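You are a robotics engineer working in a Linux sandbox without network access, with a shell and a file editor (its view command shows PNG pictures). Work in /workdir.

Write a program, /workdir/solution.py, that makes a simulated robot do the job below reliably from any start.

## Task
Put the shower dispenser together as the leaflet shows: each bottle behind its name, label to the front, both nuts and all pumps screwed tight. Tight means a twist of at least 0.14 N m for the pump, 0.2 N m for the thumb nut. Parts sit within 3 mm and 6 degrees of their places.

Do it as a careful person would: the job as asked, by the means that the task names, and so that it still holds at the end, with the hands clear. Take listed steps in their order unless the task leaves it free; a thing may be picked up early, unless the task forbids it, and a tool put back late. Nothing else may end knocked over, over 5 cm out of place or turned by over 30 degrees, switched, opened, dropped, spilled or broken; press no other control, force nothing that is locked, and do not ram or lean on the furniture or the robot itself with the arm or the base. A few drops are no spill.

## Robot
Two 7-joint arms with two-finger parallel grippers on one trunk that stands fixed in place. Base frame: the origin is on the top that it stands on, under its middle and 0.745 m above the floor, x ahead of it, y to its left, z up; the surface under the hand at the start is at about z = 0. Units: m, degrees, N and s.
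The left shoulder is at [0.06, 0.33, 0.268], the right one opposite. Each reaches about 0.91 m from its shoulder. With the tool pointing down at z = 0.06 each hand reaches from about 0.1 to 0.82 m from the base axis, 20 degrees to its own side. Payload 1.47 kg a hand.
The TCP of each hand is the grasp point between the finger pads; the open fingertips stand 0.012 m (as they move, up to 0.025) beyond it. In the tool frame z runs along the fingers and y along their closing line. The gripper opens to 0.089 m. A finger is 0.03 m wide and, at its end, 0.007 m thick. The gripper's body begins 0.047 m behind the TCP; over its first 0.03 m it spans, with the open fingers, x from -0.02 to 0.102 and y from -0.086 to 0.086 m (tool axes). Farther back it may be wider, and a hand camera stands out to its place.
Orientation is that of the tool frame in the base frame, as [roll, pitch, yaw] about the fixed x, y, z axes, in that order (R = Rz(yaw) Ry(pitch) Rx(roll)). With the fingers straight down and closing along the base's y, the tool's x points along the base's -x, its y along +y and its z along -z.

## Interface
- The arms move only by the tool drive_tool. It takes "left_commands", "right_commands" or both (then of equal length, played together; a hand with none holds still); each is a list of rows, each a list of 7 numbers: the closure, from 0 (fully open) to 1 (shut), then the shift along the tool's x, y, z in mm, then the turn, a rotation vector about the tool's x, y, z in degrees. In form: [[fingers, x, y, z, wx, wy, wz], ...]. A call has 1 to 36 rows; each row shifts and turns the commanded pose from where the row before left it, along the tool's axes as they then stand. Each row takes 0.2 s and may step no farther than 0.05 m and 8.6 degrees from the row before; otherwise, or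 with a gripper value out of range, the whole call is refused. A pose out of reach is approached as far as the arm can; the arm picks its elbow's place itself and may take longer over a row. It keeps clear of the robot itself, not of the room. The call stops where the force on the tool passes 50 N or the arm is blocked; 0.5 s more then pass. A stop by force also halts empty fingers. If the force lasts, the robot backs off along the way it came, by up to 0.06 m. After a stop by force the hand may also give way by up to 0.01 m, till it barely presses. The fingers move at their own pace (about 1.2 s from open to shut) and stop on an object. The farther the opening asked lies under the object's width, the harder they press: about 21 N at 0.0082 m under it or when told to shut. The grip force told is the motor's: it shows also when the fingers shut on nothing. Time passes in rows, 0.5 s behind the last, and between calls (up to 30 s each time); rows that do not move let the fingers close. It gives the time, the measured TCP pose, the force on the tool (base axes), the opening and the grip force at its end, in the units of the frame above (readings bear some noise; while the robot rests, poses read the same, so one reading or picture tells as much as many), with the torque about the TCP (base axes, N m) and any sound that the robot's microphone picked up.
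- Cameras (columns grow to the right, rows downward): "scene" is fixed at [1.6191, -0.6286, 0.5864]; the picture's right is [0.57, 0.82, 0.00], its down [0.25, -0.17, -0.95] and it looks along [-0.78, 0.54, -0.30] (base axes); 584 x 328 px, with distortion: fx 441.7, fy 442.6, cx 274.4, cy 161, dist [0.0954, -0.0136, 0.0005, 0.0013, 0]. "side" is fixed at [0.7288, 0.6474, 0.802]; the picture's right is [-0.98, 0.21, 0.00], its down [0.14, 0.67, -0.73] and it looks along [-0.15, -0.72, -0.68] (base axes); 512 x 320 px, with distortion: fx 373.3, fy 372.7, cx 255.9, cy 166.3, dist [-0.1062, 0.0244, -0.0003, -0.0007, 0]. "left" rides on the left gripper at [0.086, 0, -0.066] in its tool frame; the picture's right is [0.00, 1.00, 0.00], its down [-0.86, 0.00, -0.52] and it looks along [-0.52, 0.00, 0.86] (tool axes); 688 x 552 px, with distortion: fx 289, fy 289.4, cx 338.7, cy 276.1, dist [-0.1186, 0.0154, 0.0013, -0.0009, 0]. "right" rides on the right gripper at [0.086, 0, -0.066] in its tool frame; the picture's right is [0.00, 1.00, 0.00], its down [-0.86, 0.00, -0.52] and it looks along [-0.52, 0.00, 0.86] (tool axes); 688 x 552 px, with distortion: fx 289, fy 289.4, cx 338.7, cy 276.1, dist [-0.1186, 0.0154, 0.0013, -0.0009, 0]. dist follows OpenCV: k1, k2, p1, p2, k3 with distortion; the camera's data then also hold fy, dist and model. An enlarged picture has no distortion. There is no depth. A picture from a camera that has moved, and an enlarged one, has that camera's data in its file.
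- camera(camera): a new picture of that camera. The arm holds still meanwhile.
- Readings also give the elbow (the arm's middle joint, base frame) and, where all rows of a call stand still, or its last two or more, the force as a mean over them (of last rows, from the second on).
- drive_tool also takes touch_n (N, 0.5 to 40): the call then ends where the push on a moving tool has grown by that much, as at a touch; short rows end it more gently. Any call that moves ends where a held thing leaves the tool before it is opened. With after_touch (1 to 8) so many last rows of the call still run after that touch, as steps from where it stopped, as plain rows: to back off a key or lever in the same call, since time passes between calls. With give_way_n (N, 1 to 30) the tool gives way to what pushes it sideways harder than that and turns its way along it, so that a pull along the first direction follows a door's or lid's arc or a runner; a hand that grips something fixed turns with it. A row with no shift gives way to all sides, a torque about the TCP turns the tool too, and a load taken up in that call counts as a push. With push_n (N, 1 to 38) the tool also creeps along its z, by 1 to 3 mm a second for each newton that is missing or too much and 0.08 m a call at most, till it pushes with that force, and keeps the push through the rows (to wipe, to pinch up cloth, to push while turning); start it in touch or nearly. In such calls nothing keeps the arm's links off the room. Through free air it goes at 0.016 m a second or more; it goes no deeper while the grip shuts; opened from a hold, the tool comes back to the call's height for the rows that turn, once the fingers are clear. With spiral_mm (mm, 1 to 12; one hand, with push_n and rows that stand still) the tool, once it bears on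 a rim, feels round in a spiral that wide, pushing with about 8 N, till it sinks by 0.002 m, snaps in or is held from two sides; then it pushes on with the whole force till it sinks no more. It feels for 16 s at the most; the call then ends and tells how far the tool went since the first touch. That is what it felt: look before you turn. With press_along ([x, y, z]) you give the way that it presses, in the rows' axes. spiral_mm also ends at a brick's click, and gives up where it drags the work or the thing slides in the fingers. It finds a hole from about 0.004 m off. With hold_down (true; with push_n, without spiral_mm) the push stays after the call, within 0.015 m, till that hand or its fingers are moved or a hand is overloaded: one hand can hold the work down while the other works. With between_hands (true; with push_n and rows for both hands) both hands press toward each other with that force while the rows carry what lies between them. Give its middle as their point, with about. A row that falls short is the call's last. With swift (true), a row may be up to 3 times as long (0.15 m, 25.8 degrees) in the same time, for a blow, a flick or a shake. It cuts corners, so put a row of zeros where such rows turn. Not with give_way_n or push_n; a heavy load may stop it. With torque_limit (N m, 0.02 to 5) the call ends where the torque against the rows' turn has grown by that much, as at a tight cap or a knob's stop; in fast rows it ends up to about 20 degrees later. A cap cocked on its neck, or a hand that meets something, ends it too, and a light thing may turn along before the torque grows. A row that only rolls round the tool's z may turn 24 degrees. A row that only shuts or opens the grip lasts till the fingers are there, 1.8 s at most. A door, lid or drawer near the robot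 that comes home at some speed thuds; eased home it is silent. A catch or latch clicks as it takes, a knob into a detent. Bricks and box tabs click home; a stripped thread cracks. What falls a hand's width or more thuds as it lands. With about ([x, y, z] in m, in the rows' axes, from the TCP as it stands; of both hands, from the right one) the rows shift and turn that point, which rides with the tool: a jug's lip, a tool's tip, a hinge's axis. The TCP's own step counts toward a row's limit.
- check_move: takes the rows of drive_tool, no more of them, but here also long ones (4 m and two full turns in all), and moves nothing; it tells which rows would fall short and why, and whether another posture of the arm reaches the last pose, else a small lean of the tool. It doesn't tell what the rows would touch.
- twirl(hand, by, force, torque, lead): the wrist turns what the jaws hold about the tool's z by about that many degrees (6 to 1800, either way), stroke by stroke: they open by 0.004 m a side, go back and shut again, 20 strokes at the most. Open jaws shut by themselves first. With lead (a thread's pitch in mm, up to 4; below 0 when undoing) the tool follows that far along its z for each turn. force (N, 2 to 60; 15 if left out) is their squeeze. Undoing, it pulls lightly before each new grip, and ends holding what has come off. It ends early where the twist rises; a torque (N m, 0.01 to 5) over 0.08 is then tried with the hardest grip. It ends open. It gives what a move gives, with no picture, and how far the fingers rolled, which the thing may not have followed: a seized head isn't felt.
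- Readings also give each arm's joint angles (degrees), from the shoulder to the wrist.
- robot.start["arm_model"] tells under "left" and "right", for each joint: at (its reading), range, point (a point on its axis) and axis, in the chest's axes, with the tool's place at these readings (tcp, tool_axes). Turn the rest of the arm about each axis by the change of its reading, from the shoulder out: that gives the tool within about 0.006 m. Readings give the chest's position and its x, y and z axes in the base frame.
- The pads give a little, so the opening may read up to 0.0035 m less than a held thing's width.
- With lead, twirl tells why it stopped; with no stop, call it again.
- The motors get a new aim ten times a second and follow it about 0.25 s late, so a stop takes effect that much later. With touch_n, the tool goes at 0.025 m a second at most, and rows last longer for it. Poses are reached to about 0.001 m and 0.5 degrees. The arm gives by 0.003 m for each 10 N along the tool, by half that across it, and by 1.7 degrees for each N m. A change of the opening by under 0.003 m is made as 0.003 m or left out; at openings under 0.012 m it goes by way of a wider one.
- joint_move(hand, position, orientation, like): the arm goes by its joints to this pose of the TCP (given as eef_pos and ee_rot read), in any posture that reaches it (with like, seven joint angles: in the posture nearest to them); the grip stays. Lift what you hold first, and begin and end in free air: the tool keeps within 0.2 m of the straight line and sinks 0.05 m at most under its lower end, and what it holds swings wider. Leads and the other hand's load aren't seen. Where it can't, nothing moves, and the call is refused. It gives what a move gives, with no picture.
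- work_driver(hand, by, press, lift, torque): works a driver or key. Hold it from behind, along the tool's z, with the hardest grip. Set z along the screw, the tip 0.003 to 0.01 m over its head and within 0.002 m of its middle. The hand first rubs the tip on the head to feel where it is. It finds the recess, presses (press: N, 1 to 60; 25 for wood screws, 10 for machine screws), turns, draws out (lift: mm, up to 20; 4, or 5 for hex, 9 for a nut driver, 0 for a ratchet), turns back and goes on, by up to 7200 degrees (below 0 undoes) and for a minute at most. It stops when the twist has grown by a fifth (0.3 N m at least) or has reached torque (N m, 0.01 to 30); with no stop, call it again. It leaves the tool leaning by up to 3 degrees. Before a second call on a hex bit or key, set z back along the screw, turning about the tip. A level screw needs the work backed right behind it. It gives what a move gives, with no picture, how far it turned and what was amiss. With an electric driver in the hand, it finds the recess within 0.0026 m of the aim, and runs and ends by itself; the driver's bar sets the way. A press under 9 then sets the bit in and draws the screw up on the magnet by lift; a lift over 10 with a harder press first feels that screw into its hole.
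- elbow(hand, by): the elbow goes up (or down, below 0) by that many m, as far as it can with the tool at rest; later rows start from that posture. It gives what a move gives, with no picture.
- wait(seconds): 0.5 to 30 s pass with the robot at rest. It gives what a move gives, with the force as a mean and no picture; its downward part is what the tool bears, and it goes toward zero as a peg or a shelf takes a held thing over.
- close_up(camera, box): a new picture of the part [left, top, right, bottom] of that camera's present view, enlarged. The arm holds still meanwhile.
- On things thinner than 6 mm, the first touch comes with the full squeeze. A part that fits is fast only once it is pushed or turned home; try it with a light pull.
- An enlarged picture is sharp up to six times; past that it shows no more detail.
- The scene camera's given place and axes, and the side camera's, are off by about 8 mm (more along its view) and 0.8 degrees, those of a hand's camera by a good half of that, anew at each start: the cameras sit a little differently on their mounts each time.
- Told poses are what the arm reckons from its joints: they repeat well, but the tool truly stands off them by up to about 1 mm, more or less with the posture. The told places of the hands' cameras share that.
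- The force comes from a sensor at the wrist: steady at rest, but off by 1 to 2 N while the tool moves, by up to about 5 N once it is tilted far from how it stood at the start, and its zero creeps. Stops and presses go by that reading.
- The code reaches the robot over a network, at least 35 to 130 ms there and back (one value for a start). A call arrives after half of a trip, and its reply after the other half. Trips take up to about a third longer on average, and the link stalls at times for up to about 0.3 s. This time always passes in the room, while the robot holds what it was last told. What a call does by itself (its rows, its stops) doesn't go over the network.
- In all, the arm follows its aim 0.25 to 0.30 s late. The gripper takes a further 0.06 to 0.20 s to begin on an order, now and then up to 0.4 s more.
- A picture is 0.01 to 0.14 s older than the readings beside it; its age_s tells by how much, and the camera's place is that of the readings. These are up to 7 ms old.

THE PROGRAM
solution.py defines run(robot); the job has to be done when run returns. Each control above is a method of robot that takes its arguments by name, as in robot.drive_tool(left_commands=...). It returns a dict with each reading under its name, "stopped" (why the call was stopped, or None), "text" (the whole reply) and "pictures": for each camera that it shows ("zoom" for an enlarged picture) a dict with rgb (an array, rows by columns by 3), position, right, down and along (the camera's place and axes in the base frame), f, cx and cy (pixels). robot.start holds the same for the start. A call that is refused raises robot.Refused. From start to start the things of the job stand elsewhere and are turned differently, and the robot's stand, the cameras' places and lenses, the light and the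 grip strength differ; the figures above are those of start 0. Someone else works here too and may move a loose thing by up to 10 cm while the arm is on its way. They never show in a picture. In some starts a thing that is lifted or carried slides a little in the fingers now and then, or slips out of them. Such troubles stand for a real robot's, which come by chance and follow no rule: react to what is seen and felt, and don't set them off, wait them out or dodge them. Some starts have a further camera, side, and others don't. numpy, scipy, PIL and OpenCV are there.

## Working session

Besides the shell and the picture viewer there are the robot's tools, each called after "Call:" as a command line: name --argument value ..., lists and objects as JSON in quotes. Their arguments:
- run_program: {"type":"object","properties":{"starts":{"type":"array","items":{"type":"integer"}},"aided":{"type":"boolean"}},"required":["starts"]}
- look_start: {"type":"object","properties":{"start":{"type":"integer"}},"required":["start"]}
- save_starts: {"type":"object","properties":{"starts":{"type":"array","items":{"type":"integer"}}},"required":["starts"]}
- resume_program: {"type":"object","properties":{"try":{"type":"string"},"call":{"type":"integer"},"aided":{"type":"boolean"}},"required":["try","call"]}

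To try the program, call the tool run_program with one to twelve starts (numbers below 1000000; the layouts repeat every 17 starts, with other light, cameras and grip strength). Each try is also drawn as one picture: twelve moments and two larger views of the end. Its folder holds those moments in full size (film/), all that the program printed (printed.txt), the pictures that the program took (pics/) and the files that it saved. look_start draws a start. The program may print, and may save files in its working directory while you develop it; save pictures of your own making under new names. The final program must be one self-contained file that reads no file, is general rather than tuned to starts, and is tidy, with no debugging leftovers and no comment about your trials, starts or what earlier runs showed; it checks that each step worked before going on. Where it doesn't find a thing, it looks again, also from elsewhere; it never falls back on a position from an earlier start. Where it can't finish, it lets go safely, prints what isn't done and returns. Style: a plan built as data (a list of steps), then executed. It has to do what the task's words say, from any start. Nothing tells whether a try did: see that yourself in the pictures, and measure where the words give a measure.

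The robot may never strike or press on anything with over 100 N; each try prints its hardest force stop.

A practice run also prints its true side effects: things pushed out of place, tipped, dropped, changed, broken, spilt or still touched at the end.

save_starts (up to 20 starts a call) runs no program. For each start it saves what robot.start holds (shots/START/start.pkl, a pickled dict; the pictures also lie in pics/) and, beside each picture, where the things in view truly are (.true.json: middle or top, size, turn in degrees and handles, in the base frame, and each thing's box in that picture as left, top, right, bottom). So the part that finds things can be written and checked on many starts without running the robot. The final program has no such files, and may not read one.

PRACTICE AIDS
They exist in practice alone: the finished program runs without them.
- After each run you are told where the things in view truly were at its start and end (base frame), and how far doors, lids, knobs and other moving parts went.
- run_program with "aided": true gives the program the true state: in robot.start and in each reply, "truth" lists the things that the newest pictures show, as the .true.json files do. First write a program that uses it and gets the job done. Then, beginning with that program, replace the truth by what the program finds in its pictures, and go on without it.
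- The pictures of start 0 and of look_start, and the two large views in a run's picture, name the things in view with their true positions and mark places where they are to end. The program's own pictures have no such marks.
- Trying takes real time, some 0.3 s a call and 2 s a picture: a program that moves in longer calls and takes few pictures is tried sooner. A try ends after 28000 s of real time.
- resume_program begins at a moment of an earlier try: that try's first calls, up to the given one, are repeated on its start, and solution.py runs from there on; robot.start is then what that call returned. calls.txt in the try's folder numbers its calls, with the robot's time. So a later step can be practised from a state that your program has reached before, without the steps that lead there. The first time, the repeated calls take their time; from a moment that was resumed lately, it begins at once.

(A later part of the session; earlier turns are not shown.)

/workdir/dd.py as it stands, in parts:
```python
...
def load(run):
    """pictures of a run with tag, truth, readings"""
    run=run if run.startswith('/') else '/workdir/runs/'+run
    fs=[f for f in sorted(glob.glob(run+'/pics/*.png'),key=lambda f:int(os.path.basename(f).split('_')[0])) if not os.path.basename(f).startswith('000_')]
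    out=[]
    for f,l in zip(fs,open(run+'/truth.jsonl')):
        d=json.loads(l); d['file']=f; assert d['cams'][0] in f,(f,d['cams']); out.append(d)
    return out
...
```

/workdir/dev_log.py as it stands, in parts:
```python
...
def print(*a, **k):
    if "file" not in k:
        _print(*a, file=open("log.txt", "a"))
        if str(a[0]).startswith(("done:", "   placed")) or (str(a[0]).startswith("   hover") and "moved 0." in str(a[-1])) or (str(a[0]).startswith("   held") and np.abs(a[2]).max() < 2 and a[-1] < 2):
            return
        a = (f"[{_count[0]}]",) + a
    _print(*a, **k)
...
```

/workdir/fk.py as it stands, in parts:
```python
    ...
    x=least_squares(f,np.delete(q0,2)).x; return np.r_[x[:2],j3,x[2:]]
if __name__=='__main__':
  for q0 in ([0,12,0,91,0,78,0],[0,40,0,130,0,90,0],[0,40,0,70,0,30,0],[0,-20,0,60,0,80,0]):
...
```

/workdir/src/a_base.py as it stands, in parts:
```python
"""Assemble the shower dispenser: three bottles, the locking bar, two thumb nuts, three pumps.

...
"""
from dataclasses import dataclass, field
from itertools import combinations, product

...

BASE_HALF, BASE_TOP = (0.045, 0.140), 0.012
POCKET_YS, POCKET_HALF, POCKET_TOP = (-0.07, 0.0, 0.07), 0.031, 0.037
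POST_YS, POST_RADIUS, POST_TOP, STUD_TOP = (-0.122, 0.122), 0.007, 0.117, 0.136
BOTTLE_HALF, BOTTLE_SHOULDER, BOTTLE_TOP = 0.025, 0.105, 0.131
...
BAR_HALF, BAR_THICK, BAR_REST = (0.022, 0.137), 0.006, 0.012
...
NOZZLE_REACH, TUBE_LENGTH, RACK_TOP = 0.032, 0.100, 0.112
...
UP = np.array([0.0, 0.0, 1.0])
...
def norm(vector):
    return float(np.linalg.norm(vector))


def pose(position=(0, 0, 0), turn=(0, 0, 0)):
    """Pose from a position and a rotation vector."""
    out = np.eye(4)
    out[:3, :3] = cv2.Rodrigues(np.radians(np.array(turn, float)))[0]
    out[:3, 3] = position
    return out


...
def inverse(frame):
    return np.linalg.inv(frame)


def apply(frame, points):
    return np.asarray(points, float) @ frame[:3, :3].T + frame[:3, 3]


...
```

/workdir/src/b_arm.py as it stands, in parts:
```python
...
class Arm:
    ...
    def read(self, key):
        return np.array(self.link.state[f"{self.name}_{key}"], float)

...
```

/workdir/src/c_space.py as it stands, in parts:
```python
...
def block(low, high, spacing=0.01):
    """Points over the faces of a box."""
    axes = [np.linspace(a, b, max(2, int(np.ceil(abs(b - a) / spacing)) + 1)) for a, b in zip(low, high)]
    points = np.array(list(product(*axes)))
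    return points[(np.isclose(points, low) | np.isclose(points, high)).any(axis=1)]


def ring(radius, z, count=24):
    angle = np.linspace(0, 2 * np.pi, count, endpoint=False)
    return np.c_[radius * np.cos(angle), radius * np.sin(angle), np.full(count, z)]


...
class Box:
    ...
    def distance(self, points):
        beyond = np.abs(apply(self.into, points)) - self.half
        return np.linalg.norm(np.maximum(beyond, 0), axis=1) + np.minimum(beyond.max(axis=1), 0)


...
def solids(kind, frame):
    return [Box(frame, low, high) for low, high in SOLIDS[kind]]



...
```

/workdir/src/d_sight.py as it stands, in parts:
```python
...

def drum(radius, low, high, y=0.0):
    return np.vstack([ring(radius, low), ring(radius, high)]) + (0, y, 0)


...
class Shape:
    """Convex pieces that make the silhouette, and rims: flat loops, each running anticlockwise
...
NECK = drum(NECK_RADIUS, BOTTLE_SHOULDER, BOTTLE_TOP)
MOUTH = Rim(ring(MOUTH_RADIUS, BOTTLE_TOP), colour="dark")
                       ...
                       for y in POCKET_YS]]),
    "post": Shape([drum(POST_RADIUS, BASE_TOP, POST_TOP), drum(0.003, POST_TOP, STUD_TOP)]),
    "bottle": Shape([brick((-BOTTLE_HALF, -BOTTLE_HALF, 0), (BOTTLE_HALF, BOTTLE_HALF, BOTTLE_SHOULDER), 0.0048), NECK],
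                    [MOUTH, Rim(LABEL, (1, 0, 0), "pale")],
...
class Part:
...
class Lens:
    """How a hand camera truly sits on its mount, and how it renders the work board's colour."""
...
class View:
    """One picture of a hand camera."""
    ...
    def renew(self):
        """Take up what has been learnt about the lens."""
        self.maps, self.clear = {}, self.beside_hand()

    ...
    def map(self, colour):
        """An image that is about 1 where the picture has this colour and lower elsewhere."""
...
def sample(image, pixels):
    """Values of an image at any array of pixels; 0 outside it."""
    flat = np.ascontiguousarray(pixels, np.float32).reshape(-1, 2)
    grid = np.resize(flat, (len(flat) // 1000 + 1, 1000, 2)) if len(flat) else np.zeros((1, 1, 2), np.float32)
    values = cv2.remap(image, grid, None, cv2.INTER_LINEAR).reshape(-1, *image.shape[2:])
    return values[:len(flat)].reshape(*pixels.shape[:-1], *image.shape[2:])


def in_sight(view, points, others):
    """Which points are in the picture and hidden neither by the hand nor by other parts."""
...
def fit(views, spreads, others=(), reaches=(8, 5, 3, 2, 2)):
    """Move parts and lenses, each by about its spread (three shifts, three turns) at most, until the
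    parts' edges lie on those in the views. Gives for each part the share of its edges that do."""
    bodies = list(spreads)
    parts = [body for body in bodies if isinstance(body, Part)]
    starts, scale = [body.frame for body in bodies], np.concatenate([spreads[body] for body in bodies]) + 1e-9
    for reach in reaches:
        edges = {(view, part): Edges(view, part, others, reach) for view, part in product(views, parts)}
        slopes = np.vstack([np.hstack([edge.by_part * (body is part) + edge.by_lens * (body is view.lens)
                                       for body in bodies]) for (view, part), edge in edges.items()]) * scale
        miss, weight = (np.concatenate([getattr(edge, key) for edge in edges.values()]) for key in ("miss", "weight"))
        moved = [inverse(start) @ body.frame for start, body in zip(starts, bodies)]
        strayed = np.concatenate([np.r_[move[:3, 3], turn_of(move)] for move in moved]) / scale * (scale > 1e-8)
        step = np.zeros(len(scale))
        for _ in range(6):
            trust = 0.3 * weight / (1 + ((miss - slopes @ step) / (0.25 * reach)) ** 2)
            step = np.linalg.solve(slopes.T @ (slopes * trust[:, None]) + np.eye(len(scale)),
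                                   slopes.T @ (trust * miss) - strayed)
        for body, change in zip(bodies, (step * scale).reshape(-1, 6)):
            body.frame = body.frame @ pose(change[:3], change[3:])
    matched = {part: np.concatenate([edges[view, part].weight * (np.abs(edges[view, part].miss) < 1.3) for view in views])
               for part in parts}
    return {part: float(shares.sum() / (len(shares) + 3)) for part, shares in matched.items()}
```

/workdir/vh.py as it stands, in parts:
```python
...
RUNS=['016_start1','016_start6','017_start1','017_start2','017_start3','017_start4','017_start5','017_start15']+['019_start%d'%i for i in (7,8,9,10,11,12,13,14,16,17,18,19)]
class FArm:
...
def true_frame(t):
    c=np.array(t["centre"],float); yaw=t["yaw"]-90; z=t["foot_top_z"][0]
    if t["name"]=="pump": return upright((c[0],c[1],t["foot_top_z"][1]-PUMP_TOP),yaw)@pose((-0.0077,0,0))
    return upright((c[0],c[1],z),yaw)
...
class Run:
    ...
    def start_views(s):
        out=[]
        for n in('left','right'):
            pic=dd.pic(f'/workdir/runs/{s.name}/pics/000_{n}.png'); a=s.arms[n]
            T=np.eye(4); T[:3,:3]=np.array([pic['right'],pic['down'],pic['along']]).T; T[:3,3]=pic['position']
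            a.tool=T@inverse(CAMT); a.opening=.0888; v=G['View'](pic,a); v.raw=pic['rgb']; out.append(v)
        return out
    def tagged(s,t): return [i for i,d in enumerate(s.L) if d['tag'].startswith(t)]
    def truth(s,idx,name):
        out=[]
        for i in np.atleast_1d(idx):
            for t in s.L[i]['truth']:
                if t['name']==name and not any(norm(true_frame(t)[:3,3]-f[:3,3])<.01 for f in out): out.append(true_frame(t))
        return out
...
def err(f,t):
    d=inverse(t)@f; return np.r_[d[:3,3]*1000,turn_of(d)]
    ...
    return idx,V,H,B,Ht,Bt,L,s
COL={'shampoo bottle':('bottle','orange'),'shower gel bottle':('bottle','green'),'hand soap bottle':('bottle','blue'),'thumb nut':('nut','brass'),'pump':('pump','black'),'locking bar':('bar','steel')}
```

View /workdir/v/a.png

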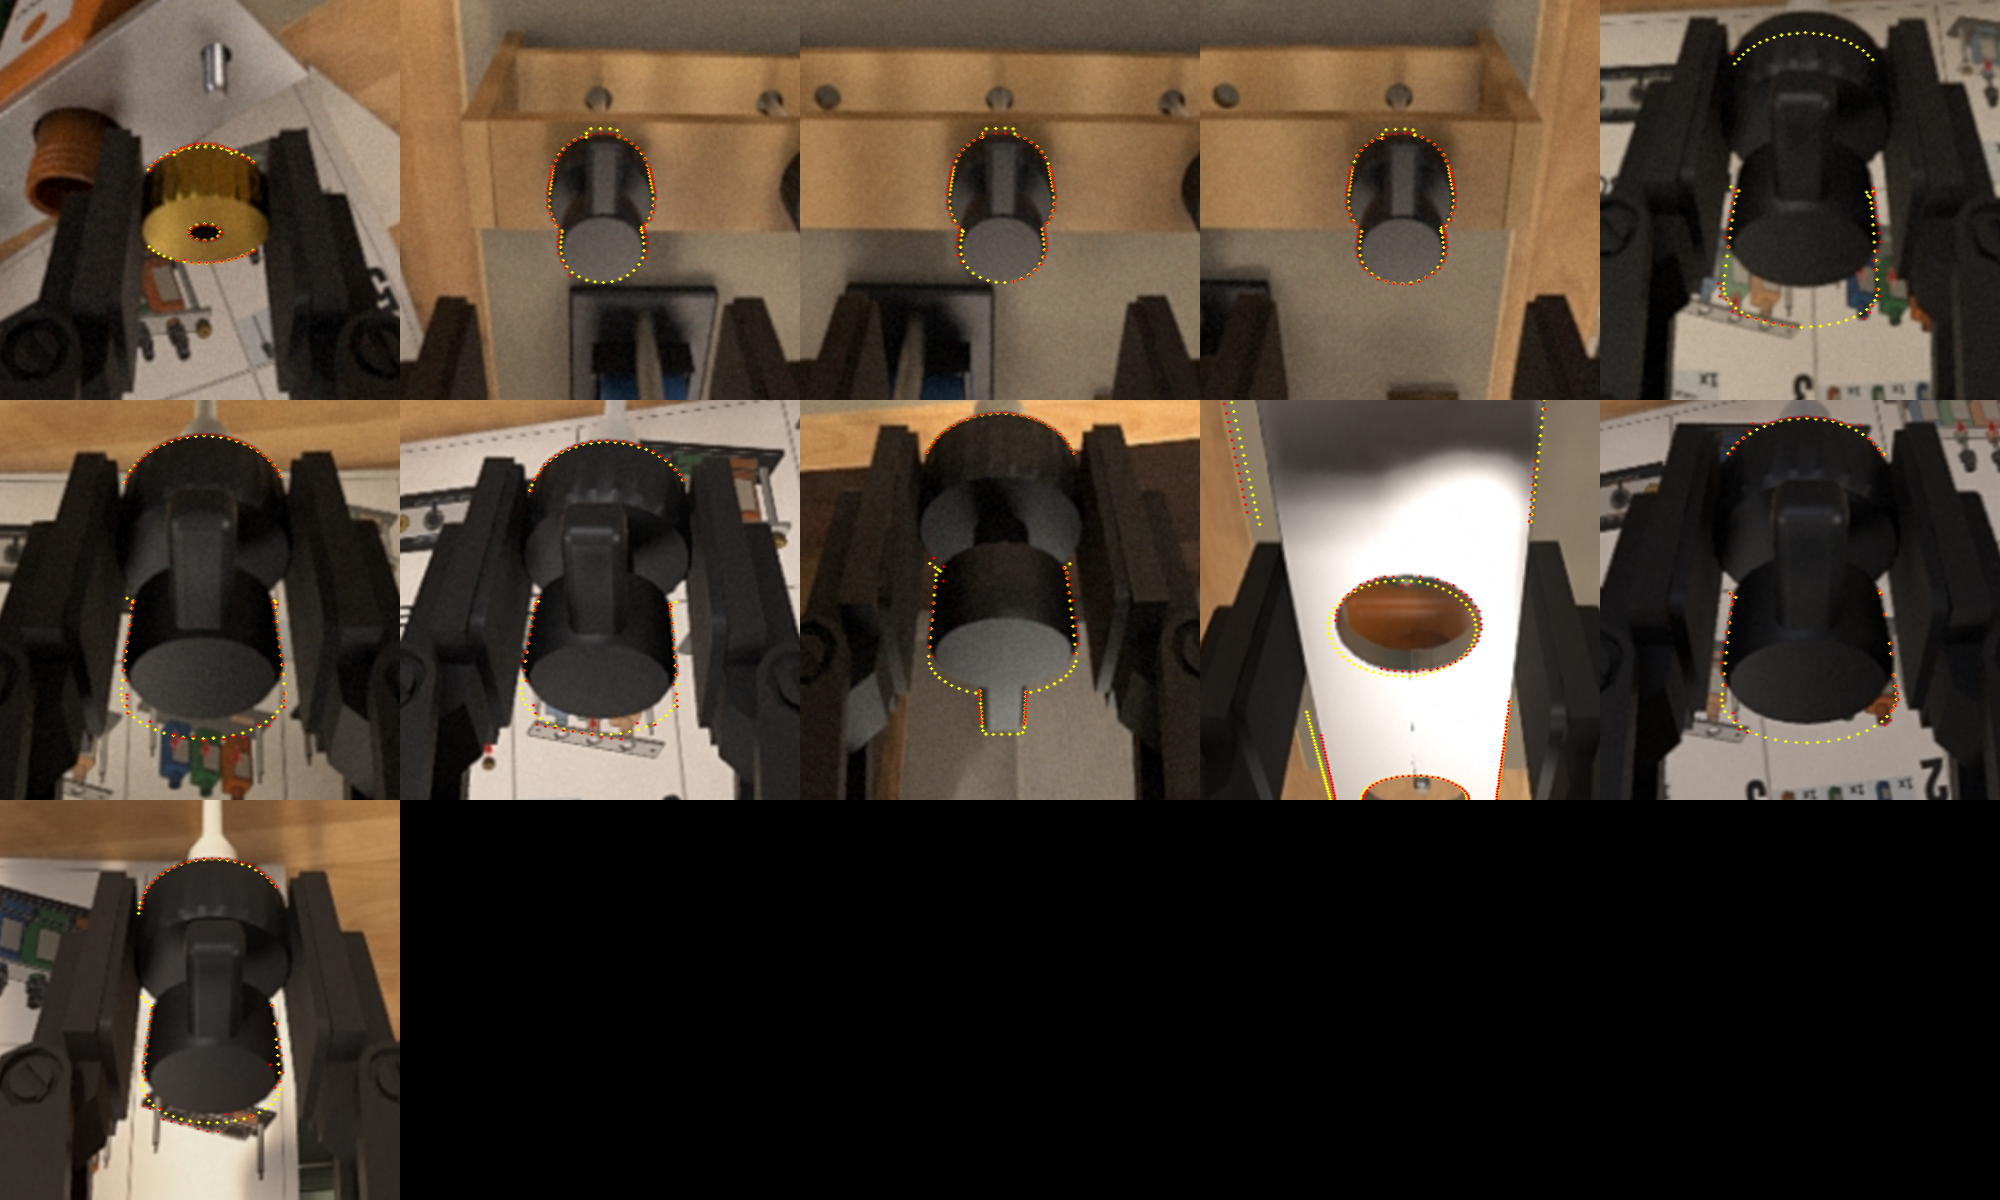

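```bash
cd /workdir; python3 - <<'E'
s=open('/workdir/src/d_sight.py').read()
s+='''

# ---------------------------------------------------------------- searching

def pairs(xs, ys, z):
    return np.array([(x, y, z) for x, y in product(xs, ys)])


# For each kind: points inside it, which show its colour from every side, and points round it.
PROBES = {
    "holder": (pairs((-0.036, 0, 0.036), np.linspace(-0.13, 0.13, 7), 0.01),
               np.vstack([pairs((-0.065, 0.065), np.linspace(-0.13, 0.13, 5), 0),
                          pairs((-0.035, -0.02, 0.02, 0.035), (-0.16, 0.16), 0)])),
    "bottle": (np.vstack([block((-0.021, -0.021, 0.005), (0.021, 0.021, 0.1), 0.035), ring(0.009, 0.127, 8)]),
               np.vstack([ring(0.046, 0.02, 8), ring(0.046, 0.09, 8), ring(0.024, 0.13, 8)])),
    "bar": (np.vstack([pairs((-0.018, 0.018), np.linspace(-0.13, 0.13, 8), 0.005),
                       pairs((0,), (-0.1, -0.035, 0.035, 0.1), 0.005)]),
            np.vstack([pairs((-0.032, 0.032), np.linspace(-0.13, 0.13, 5), 0.005),
                       pairs((-0.005, 0.005), (-0.148, *POCKET_YS, 0.148), 0.005)])),
    "nut": (np.vstack([ring(0.009, 0.007, 6), ring(0.009, 0.014, 6)]), ring(0.02, 0.01, 10)),
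    "pump": (np.vstack([ring(0.013, 0.003, 6), ring(0.013, 0.013, 6), ring(0.008, 0.037, 6),
                        pairs(np.linspace(0.016, 0.03, 6), (0,), 0.035)]),
             np.vstack([ring(0.025, 0.008, 8), ring(0.02, 0.035, 8)[1:], ring(0.01, -0.012, 4)])),
}


def coloured(views, colour, points):
    """For each point, the share of the views in which it lies on this colour."""
    hits, looks = 0, 0.4
    for view in views:
        pixels = view.pixels(points)
        seen = sample(view.clear, pixels)
        hits, looks = hits + seen * np.clip(sample(view.map(colour), pixels) / 0.3 - 1.2, 0, 1), looks + seen
    return hits / looks


def likeness(views, part, frames):
    """For each pose, how well the part's colour fills its shape and no more than that."""
    scores = []
    for batch in np.array_split(frames, len(frames) // 5000 + 1):
        inside, outside = (coloured(views, part.colour, probes @ batch[:, :3, :3].swapaxes(1, 2) + batch[:, None, :3, 3])
                           for probes in PROBES[part.kind])
        scores.append(inside.mean(axis=1) - 0.6 * outside.mean(axis=1))
    return np.concatenate(scores)


def poses(positions, turns):
    out = np.tile(np.eye(4), (len(turns), 1, 1))
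    out[:, :3, :3], out[:, :3, 3] = Rotation.from_rotvec(turns, degrees=True).as_matrix(), positions
    return out


def heart(kind):
    return PROBES[kind][0].mean(axis=0) * (0, 0, 1)


def candidates(views, part, spots, turns, spread, count):
    """The likeliest poses of a part that has its heart near one of the spots and about one of the turns."""
    centred = pose(-heart(part.kind))
    shares = coloured(views, part.colour, spots + (0, 0, 0) if part.kind != "bar" else spots)
    spots = spots[np.argsort(-shares)[:min(np.count_nonzero(shares > 0.3), 60000 // len(turns))]]
    frames = poses(np.repeat(spots, len(turns), axis=0), np.tile(turns, (len(spots), 1)))
    scores = likeness(views, part, frames @ centred) if len(frames) else np.zeros(0)
    chance, found = np.random.default_rng(0), []
    while len(found) < count and scores.max(initial=0) > 0.15:
        best = frames[np.argmax(scores)]
        alike = np.einsum("nij,ij->n", frames[:, :3, :3], best[:3, :3]) > 2.2
        scores[(np.linalg.norm(frames[:, :3, 3] - best[:3, 3], axis=1) < 0.025) & alike] = 0
        for shrink in (1, 0.7, 0.5, 0.35, 0.25):
            change = chance.normal(size=(150, 6)) * spread * shrink
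            tries = best @ poses(change[:, :3], change[:, 3:])
            best = best @ pose(*change[np.argsort(-likeness(views, part, tries @ centred))[:10]].mean(axis=0).reshape(2, 3))
        found.append(best @ centred)
    return found
'''
open('/workdir/src/d_sight.py','w').write(s)
E
cat > t6.py <<'E'
# coarse holder from start pictures
from vh import *
import time,pickle
def startviews(d):
    out=[]
    for n in('left','right'):
        a=FArm(n); a.tool=pose(d[n+'_eef_pos'],Rotation.from_euler('xyz',d[n+'_ee_rot'],degrees=True).as_rotvec(degrees=True)); out.append(View(d['pictures'][n],a))
    return out
for k in sorted(int(x) for x in os.listdir('shots')):
    d=pickle.load(open(f'shots/{k}/start.pkl','rb')); V=startviews(d)
    T=[true_frame(t) for f in glob.glob(f'shots/{k}/pics/*.true.json') for t in (lambda j:j if isinstance(j,list) else j['things'])(json.load(open(f))) if t['name']=='dispenser holder'][0]
    for v in V:
        v.lens.board=np.array([133.,120,100])*np.percentile(v.rgb[:320].mean(2),60)/125
    t=time.time(); H=Part('h','holder','black')
    spots=pairs(np.arange(.15,.8,.015),np.arange(-.5,.5,.015),.019)
    C=candidates(V,H,spots,pairs([0],[0],0)+np.arange(0,180,10)[:,None]*UP,np.array([.008,.008,0,0,0,5]),4)
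    out=[]
    for c in C:
        H.frame=c; l=likeness(V,H,c[None])[0]; s=max(fit([v],{H:(.02,.02,.01,0,0,5)},[],(8,5,3))[H] for v in V if not setattr(H,'frame',c)); e=err(c,T); out.append((round(float(l),2),round(s,2),round(norm(e[:2])),round((e[5]+90)%180-90)))
    print(k,out,round(time.time()-t,1))
E
python3 t6.py
```

```text
0 [(0.76, 0.95, 5, -2), (0.77, 0.95, 4, -5), (0.65, 0.59, 38, -3), (0.6, 0.55, 47, 2)] 0.2
1 [(0.7, 0.91, 5, 0), (0.7, 0.91, 5, 0), (0.7, 0.91, 9, 0), (0.64, 0.91, 25, -1)] 0.2
2 [(0.81, 0.93, 4, 1), (0.81, 0.94, 4, 1), (0.81, 0.93, 4, 1), (0.62, 0.55, 44, 5)] 0.1
3 [(0.8, 0.93, 14, 0), (0.8, 0.94, 14, 0), (0.65, 0.6, 50, 1), (0.61, 0.65, 30, 2)] 0.2
4 [(0.77, 0.95, 3, -1), (0.77, 0.95, 3, 0), (0.77, 0.95, 4, 0), (0.59, 0.65, 43, 2)] 0.2
5 [(0.8, 0.94, 9, 3), (0.8, 0.94, 9, 3), (0.64, 0.57, 48, -5), (0.6, 0.6, 24, 1)] 0.2
6 [(0.72, 0.93, 11, 0), (0.72, 0.93, 3, 0), (0.57, 0.75, 53, 1), (0.51, 0.74, 99, 5)] 0.2
7 [(0.73, 0.94, 10, 0), (0.73, 0.94, 12, 0), (0.72, 0.94, 10, 0), (0.56, 0.64, 42, -1)] 0.2
8 [(0.73, 0.93, 1, 3), (0.72, 0.93, 1, 3), (0.57, 0.58, 37, -2), (0.73, 0.93, 1, 3)] 0.1
9 [(0.78, 0.91, 4, 0), (0.78, 0.91, 5, 0), (0.62, 0.57, 42, -1), (0.74, 0.91, 7, 2)] 0.2
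10 [(0.77, 0.95, 2, 3), (0.66, 0.69, 40, -2), (0.77, 0.95, 6, 4), (0.77, 0.95, 3, 3)] 0.2
11 [(0.75, 0.9, 7, 4), (0.75, 0.9, 6, 4), (0.73, 0.9, 6, 2), (0.56, 0.36, 283, -1)] 0.2
12 [(0.72, 0.95, 9, -2), (0.69, 0.79, 16, 1), (0.57, 0.66, 49, -1), (0.53, 0.69, 77, 5)] 0.2
13 [(0.71, 0.94, 14, 2), (0.71, 0.94, 13, 2), (0.7, 0.94, 14, 1), (0.71, 0.94, 14, 1)] 0.1
14 [(0.75, 0.94, 2, -2), (0.65, 0.59, 34, -1), (0.74, 0.94, 3, -2), (0.73, 0.94, 6, 1)] 0.2
15 [(0.57, 0.56, 6, 0), (0.43, 0.36, 508, 0), (0.44, 0.12, 459, 80), (0.44, 0.35, 449, 2)] 0.2
16 [(0.82, 0.94, 9, 4), (0.82, 0.94, 9, 4), (0.62, 0.53, 48, -1), (0.78, 0.94, 2, 1)] 0.2
```

```bash
cd /workdir; python3 - <<'E'
s=open('/workdir/src/d_sight.py').read()
s=s.replace('''def heart(kind):
    return PROBES[kind][0].mean(axis=0) * (0, 0, 1)


''','')
s=s.replace('''

def coloured(''','''HEARTS = {"holder": (0, 0, 0.01), "bottle": (0, 0, 0.06), "bar": (0, 0.035, 0.005), "nut": (0, 0, 0.009),
          "pump": (0, 0, 0.015)}


def coloured(''')
s=s.replace("centred = pose(-heart(part.kind))","centred = inverse(pose(HEARTS[part.kind]))").replace('spots + (0, 0, 0) if part.kind != "bar" else spots','spots')
s=s.replace('''    "post": Shape([drum(POST_RADIUS, BASE_TOP, POST_TOP), drum(0.003, POST_TOP, STUD_TOP)]),
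''','''    "neck": Shape([NECK], [MOUTH]),
''')
s=s.replace("def drum(radius, low, high, y=0.0):\n    return np.vstack([ring(radius, low), ring(radius, high)]) + (0, y, 0)","def drum(radius, low, high):\n    return np.vstack([ring(radius, low), ring(radius, high)])")
s=s.replace('''    """Move parts and lenses, each''','''    """Move parts and lenses, each''')
open('/workdir/src/d_sight.py','w').write(s)
s=open('/workdir/src/a_base.py').read()
s=s.replace("from dataclasses import dataclass, field\nfrom itertools import combinations, product","from dataclasses import dataclass, replace\nfrom itertools import permutations, product")
s=s.replace("BASE_HALF, BASE_TOP =","BOARD_TOP = 0.009\nBASE_HALF, BASE_TOP =")
open('/workdir/src/a_base.py','w').write(s)
E
cat > src/e_bench.py <<'E'


# ---------------------------------------------------------------- where everything is

BOTTLES = {"shampoo bottle": "orange", "shower gel bottle": "green", "hand soap bottle": "blue"}
NUTS = ("thumb nut 1", "thumb nut 2")
PUMPS = ("pump 1", "pump 2", "pump 3")

LEVEL = (0.01, 0.01, 0.0005, 0, 0, 8)
FREE = (0.01, 0.01, 0.01, 8, 8, 8)
ON_MOUNT = (0.005, 0.005, 0.005, 0.5, 0.5, 0.5)
IN_FINGERS = (0.0015, 0.0015, 0.006, 1.5, 1.5, 1.5)

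# For each kind: the heights above the board at which it stands, and its yaws that look different.
STANDS = {"bottle": ((0,), range(0, 90, 15)), "bar": ((BAR_REST,), range(0, 180, 5)),
          "nut": ((0,), (0,)), "pump": ((RACK_TOP,), range(0, 360, 20))}


def yaws(angles):
    return np.outer(angles, UP)


class Bench:
    """What is known of the holder and the parts; a part that is lost has no frame."""

    def __init__(self):
        self.holder = Part("holder", "holder", "black")
        self.parts = {name: Part(name, "bottle", colour) for name, colour in BOTTLES.items()}
        self.parts["locking bar"] = Part("locking bar", "bar", "steel")
        self.parts.update({name: Part(name, "nut", "brass") for name in NUTS})
        self.parts.update({name: Part(name, "pump", "black") for name in PUMPS})
        self.pockets, self.fitted, self.fixtures, self.homes = {}, [], [], {}

    @property
    def known(self):
        return [part for part in (self.holder, *self.parts.values()) if part.frame is not None]

    def obstacles(self, without=None):
        mast = Box(np.eye(4), (-0.1, -0.05, 0), (0.125, 0.05, 0.6))
        if not self.fixtures:
            return [mast, Box(np.eye(4), (-1, -1, -0.1), (1, 1, 0.27))]
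        return [mast, *self.fixtures, *[box for part in self.known if part is not without
                                        for box in solids(part.kind, part.frame)]]

    def spot_holder(self, views):
        """Find the holder roughly, in pictures whose colours and lenses are not yet known."""
        for view in views:
            view.lens.board = Lens().board * np.percentile(view.rgb[view.clear > 0], 65) / 125
            view.renew()
        spots = pairs(np.arange(0.15, 0.85, 0.015), np.arange(-0.6, 0.6, 0.015), BOARD_TOP + HEARTS["holder"][2])
        best, self.holder.frame = 0.45, None
        for frame in candidates(views, self.holder, spots, yaws(range(0, 180, 10)), (0.008, 0.008, 0, 0, 0, 5), 4):
            for view in views:
                trial = replace(self.holder, frame=frame)
                match = fit([view], {trial: LEVEL}, reaches=(10, 8, 5, 3))[trial]
                match *= in_sight(view, apply(trial.frame, PROBES["holder"][0]), []).mean()
                if match > best:
                    best, self.holder.frame = match, trial.frame
        return self.holder.frame is not None

    def calibrate(self, views):
        """Learn each camera's colours and true place from the holder, and read its name plates."""
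        board = apply(self.holder.frame, pairs((-0.075, -0.065, 0.065, 0.08, 0.095), np.linspace(-0.13, 0.13, 27), 0))
        lenses = list(dict.fromkeys(view.lens for view in views))
        for lens in lenses:
            lens.board = np.median(np.vstack([sample(view.rgb, view.pixels(board))[in_sight(view, board, [])]
                                              for view in views if view.lens is lens] + [lens.board]), axis=0)
        for reaches in ((12, 8, 5), (4, 3, 2, 2)):
            match = fit(views, {self.holder: LEVEL, **dict.fromkeys(lenses, ON_MOUNT)}, reaches=reaches)
            for view in views:
                view.renew()
        return match[self.holder] > 0.7 and self.read_plates(views)

    def read_plates(self, views):
        """The name plates mark the holder's front, and each has the colour of its bottle."""
        readings = []
        for frame in (self.holder.frame, self.holder.frame @ pose(turn=(0, 0, 180))):
            facing = [view for view in views if apply(inverse(frame), view.frame[:3, 3])[0] > 0.06]
            plates = [apply(frame, block((0.0315, y - 0.024, 0.018), (0.0315, y + 0.024, 0.026), 0.004)) for y in POCKET_YS]
            for names in permutations(BOTTLES) if facing else ():
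                shown = [max(sample(view.map(BOTTLES[name]), view.pixels(plate)).mean() for view in facing)
                         for name, plate in zip(names, plates)]
                readings.append((np.mean(shown), frame, names))
        shown, frame, names = max(readings, key=lambda reading: reading[0], default=(-1, None, None))
        self.shown = sorted(reading[0] for reading in readings)
        if shown < 0.1:
            return False
        self.holder.frame, self.pockets = frame, dict(zip(names, POCKET_YS))
        self.fixtures = [Box(frame, (-1, -1, -0.1), (1, 1, -BOARD_TOP)), Box(frame, (-0.1, -0.36, -0.1), (0.19, 0.36, 0)),
                         Box(frame, (-0.5, -0.5, 0), (-0.125, 0.5, 0.20)), Box(frame, (-0.5, -0.5, 0), (-0.16, 0.5, 0.28))]
        return True

    def spots(self, part, heights):
        """Places where the part's heart may be, away from other things of its colour."""
        step = 0.012 if part.kind == "bottle" else 0.006
        grid = np.meshgrid(np.arange(-0.2, 0.28, step), np.arange(-0.5, 0.5, step), heights)
        spots = apply(self.holder.frame, np.stack(grid, axis=-1).reshape(-1, 3))
        for other in self.known:
            if other is not part and other.colour == part.colour:
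                for box in solids(other.kind, other.frame):
                    spots = spots[box.distance(spots) > 0.01]
        return spots

    def find(self, part, views, fallen=False):
        """Search the views for a part, standing or fallen; tells whether it was found."""
        part.frame = None
        if fallen:
            heights, turns = np.arange(0, 0.16, 0.008), Rotation.random(500, random_state=0).as_rotvec(degrees=True)
            spread = (0.005, 0.005, 0.005, 12, 12, 12)
        else:
            heights, turns = np.add(STANDS[part.kind][0], HEARTS[part.kind][2]), yaws(STANDS[part.kind][1])
            spread = (0.005, 0.005, 0, 0, 0, 3 if part.kind == "bar" else 10)
        best, found = 1.0, None
        for frame in candidates(views, part, self.spots(part, heights), turns, spread, 8 if fallen else 3):
            trial = replace(part, frame=frame)
            if part.kind == "bottle" and not self.turn_to_label(trial, views) and not fallen:
                continue
            match = fit(views, {trial: FREE if fallen else (0.01, 0.01, 0.003, 0, 0, 8)}, self.known)[trial]
            like = likeness(views, trial, trial.frame[None])[0]
            self.log.append((part.name, round(match, 2), round(like, 2), trial.frame))
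            if match > 0.55 and match + like > best:
                best, found = match + like, trial.frame
        part.frame = found
        return found is not None

    def turn_to_label(self, bottle, views):
        """Turn a bottle's frame to the face that bears the label; tells whether that face is sure."""
        faces, marks = [bottle.frame @ pose(turn=(0, 0, angle)) for angle in (0, 90, 180, 270)], []
        zones = [block((BOTTLE_HALF, -0.012, low), (BOTTLE_HALF, 0.012, high), 0.008) for low, high in ((0.045, 0.075), (0.01, 0.03))]
        for face in faces:
            total, weight = 0, 0
            for view in views:
                eye = apply(inverse(face), view.frame[:3, 3]) - (BOTTLE_HALF, 0, 0.06)
                label = apply(face, zones[0])
                seen = in_sight(view, label, [other for other in self.known if other.name != bottle.name])
                if eye[0] > 0.22 * norm(eye) and seen.mean() > 0.5:
                    pixels = view.pixels(label[seen])
                    pale = np.median(sample(view.map("pale"), pixels) - sample(view.map(bottle.colour), pixels))
                    total, weight = total + pale * eye[0] / norm(eye), weight + eye[0] / norm(eye)
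            marks.append(total / weight if weight else np.nan)
        self.marks = marks
        order = np.argsort(np.nan_to_num(marks, nan=0.2))
        bottle.frame = faces[order[-1]]
        return marks[order[-1]] > 0.4 or (np.isnan(marks[order[-1]]) and marks[order[-2]] < 0.2)
E
cat > t7.py <<'E'
# full survey offline
from vh import *
import time
np.set_printoptions(precision=2)
def survey(R,sel=None,verbose=False):
    idx=R.tagged('survey'); V=[R.view(i) for i in (idx if sel is None else np.array(idx)[sel])]
    b=Bench(); b.log=[]
    assert b.spot_holder(R.start_views())
    ok=b.calibrate(V)
    for p in b.parts.values():
        f=b.find(p,V)
        if not f: print('  NOT FOUND',p.name)
    return b,V,idx,ok
if __name__=='__main__':
  for rn in RUNS:
    R=Run(rn); t=time.time(); b,V,idx,ok=survey(R,[0,2,4,6] if len(sys.argv)>1 else None)
    e=err(b.holder.frame,R.truth(idx,'dispenser holder')[0])
    out=[]
    for p in b.parts.values():
        if p.frame is None: continue
        T=min(R.truth(idx,p.name.rstrip(' 123')),key=lambda f:norm(f[:3,3]-p.frame[:3,3])); d=err(p.frame,T)
        a=0 if p.kind=='nut' else (d[5]+90)%180-90 if p.kind=='bar' else d[5]
        out.append('%.0f/%.0f'%(norm(d[:3]),a))
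    good=[(m,l) for n,m,l,f in b.log if any(p.frame is not None and norm(p.frame[:3,3]-f[:3,3])<.005 for p in b.parts.values())]
    bad=[(m+l,n,m,float(l)) for n,m,l,f in b.log if not any(p.frame is not None and norm(p.frame[:3,3]-f[:3,3])<.005 for p in b.parts.values())]
    print(rn,ok,np.array(b.shown[-2:]),[k[:8] for k in b.pockets]==['shampoo ','shower g','hand soa'],'H %.1f %.1f'%(norm(e[:3]),e[5]),*out,'min good',np.min(good,0),'bad',max(bad,default=[0])[1:],'%.0fs'%(time.time()-t))
E
python3 t7.py
```

```text
  NOT FOUND hand soap bottle
016_start1 True [-0.08  0.4 ] True H 1.2 0.3 2/1 2/1 1/0 2/0 2/0 2/0 3/1 3/167 min good [0.62 0.58] bad ('locking bar', 0.62, 0.6899999976158142) 10s
  NOT FOUND hand soap bottle
016_start6 True [-0.11  0.4 ] True H 0.8 -0.1 2/0 2/1 0/-0 2/0 1/0 3/155 4/-159 3/178 min good [0.73 0.47] bad ('locking bar', 0.64, 0.699999988079071) 10s
  NOT FOUND hand soap bottle
017_start1 True [-0.09  0.41] True H 1.2 0.4 2/1 2/1 1/0 2/0 2/0 2/0 3/1 2/166 min good [0.63 0.58] bad ('locking bar', 0.62, 0.6899999976158142) 10s
  NOT FOUND shampoo bottle
017_start2 True [-0.09  0.49] True H 0.7 0.0 1/0 2/-0 1/-0 1/0 1/0 3/-159 3/-177 2/166 min good [0.83 0.59] bad ('locking bar', 0.63, 0.699999988079071) 10s
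  NOT FOUND shampoo bottle
  NOT FOUND shower gel bottle
  NOT FOUND hand soap bottle
017_start3 True [-0.05  0.4 ] True H 0.8 0.4 1/0 1/0 1/0 2/1 2/-177 2/163 min good [0.72 0.52] bad ('locking bar', 0.59, 0.6899999976158142) 9s
  NOT FOUND hand soap bottle
017_start4 True [-0.09  0.49] True H 1.1 -0.0 1/1 2/1 1/0 1/0 1/0 3/1 3/0 2/168 min good [0.62 0.61] bad ('locking bar', 0.61, 0.6899999976158142) 10s
  NOT FOUND hand soap bottle
017_start5 True [-0.09  0.44] True H 0.2 0.0 1/0 1/0 1/-0 1/0 2/0 1/-178 1/1 1/165 min good [0.71 0.5 ] bad ('locking bar', 0.63, 0.699999988079071) 9s
  NOT FOUND hand soap bottle
017_start15 True [-0.05  0.53] True H 1.0 0.1 2/-0 2/0 1/0 1/0 1/0 2/-162 2/174 4/159 min good [0.65 0.49] bad ('locking bar', 0.61, 0.6800000071525574) 10s
  NOT FOUND shampoo bottle
  NOT FOUND hand soap bottle
019_start7 True [-0.08  0.42] True H 0.9 0.1 2/0 1/0 1/0 1/0 3/-154 2/-0 2/168 min good [0.76 0.56] bad ('locking bar', 0.62, 0.699999988079071) 9s
  NOT FOUND shampoo bottle
019_start8 True [-0.06  0.45] True H 1.0 -0.5 2/-0 3/0 1/-0 2/0 2/0 4/-156 3/-179 3/165 min good [0.79 0.48] bad ('locking bar', 0.62, 0.699999988079071) 10s
  NOT FOUND hand soap bottle
019_start9 True [-0.03  0.49] True H 0.9 -0.0 1/0 1/1 0/-0 1/0 1/0 3/-180 3/1 2/166 min good [0.78 0.44] bad ('locking bar', 0.63, 0.699999988079071) 10s
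  NOT FOUND shampoo bottle
019_start10 True [-0.05  0.46] True H 0.6 -0.1 1/0 1/-0 0/-0 0/0 0/0 2/-157 1/165 2/-178 min good [0.77 0.53] bad ('locking bar', 0.63, 0.699999988079071) 9s
019_start11 True [-0.09  0.43] True H 1.0 0.5 3/1 2/1 3/180 1/1 2/0 2/0 2/-156 2/-176 3/164 min good [0.73 0.43] bad ('locking bar', 0.61, 0.6899999976158142) 10s
019_start12 True [-0.03  0.5 ] True H 0.2 -0.3 1/-0 1/0 4/-180 1/-0 3/0 2/0 4/-166 2/177 3/171 min good [0.8  0.35] bad ('locking bar', 0.63, 0.6800000071525574) 10s
  NOT FOUND shampoo bottle
019_start13 True [-0.09  0.55] True H 0.7 0.0 1/0 1/-1 0/0 0/0 0/0 2/1 2/1 1/-0 min good [0.78 0.52] bad ('locking bar', 0.63, 0.699999988079071) 9s
  NOT FOUND hand soap bottle
019_start14 True [-0.07  0.46] True H 0.8 0.0 1/0 1/0 1/0 1/0 1/0 2/-157 1/1 1/167 min good [0.83 0.57] bad ('locking bar', 0.63, 0.699999988079071) 9s
019_start16 True [-0.04  0.44] True H 1.1 0.3 1/1 1/1 2/1 1/0 2/0 2/0 3/-156 3/-178 3/163 min good [0.78 0.43] bad ('locking bar', 0.63, 0.699999988079071) 10s
  NOT FOUND shampoo bottle
019_start17 True [-0.02  0.45] True H 0.7 -0.3 2/0 2/-0 1/-0 1/0 1/0 2/-180 1/1 1/166 min good [0.34 0.45] bad ('locking bar', 0.63, 0.6899999976158142) 10s
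  NOT FOUND hand soap bottle
019_start18 True [-0.09  0.38] True H 0.8 0.0 1/1 1/1 0/0 0/0 0/0 3/-155 2/-178 2/168 min good [0.66 0.47] bad ('locking bar', 0.6, 0.6700000166893005) 10s
  NOT FOUND shampoo bottle
019_start19 True [-0.09  0.46] True H 0.6 0.2 1/1 1/-0 0/0 1/0 1/0 2/-156 1/-178 2/167 min good [0.79 0.53] bad ('locking bar', 0.63, 0.699999988079071) 10s
```

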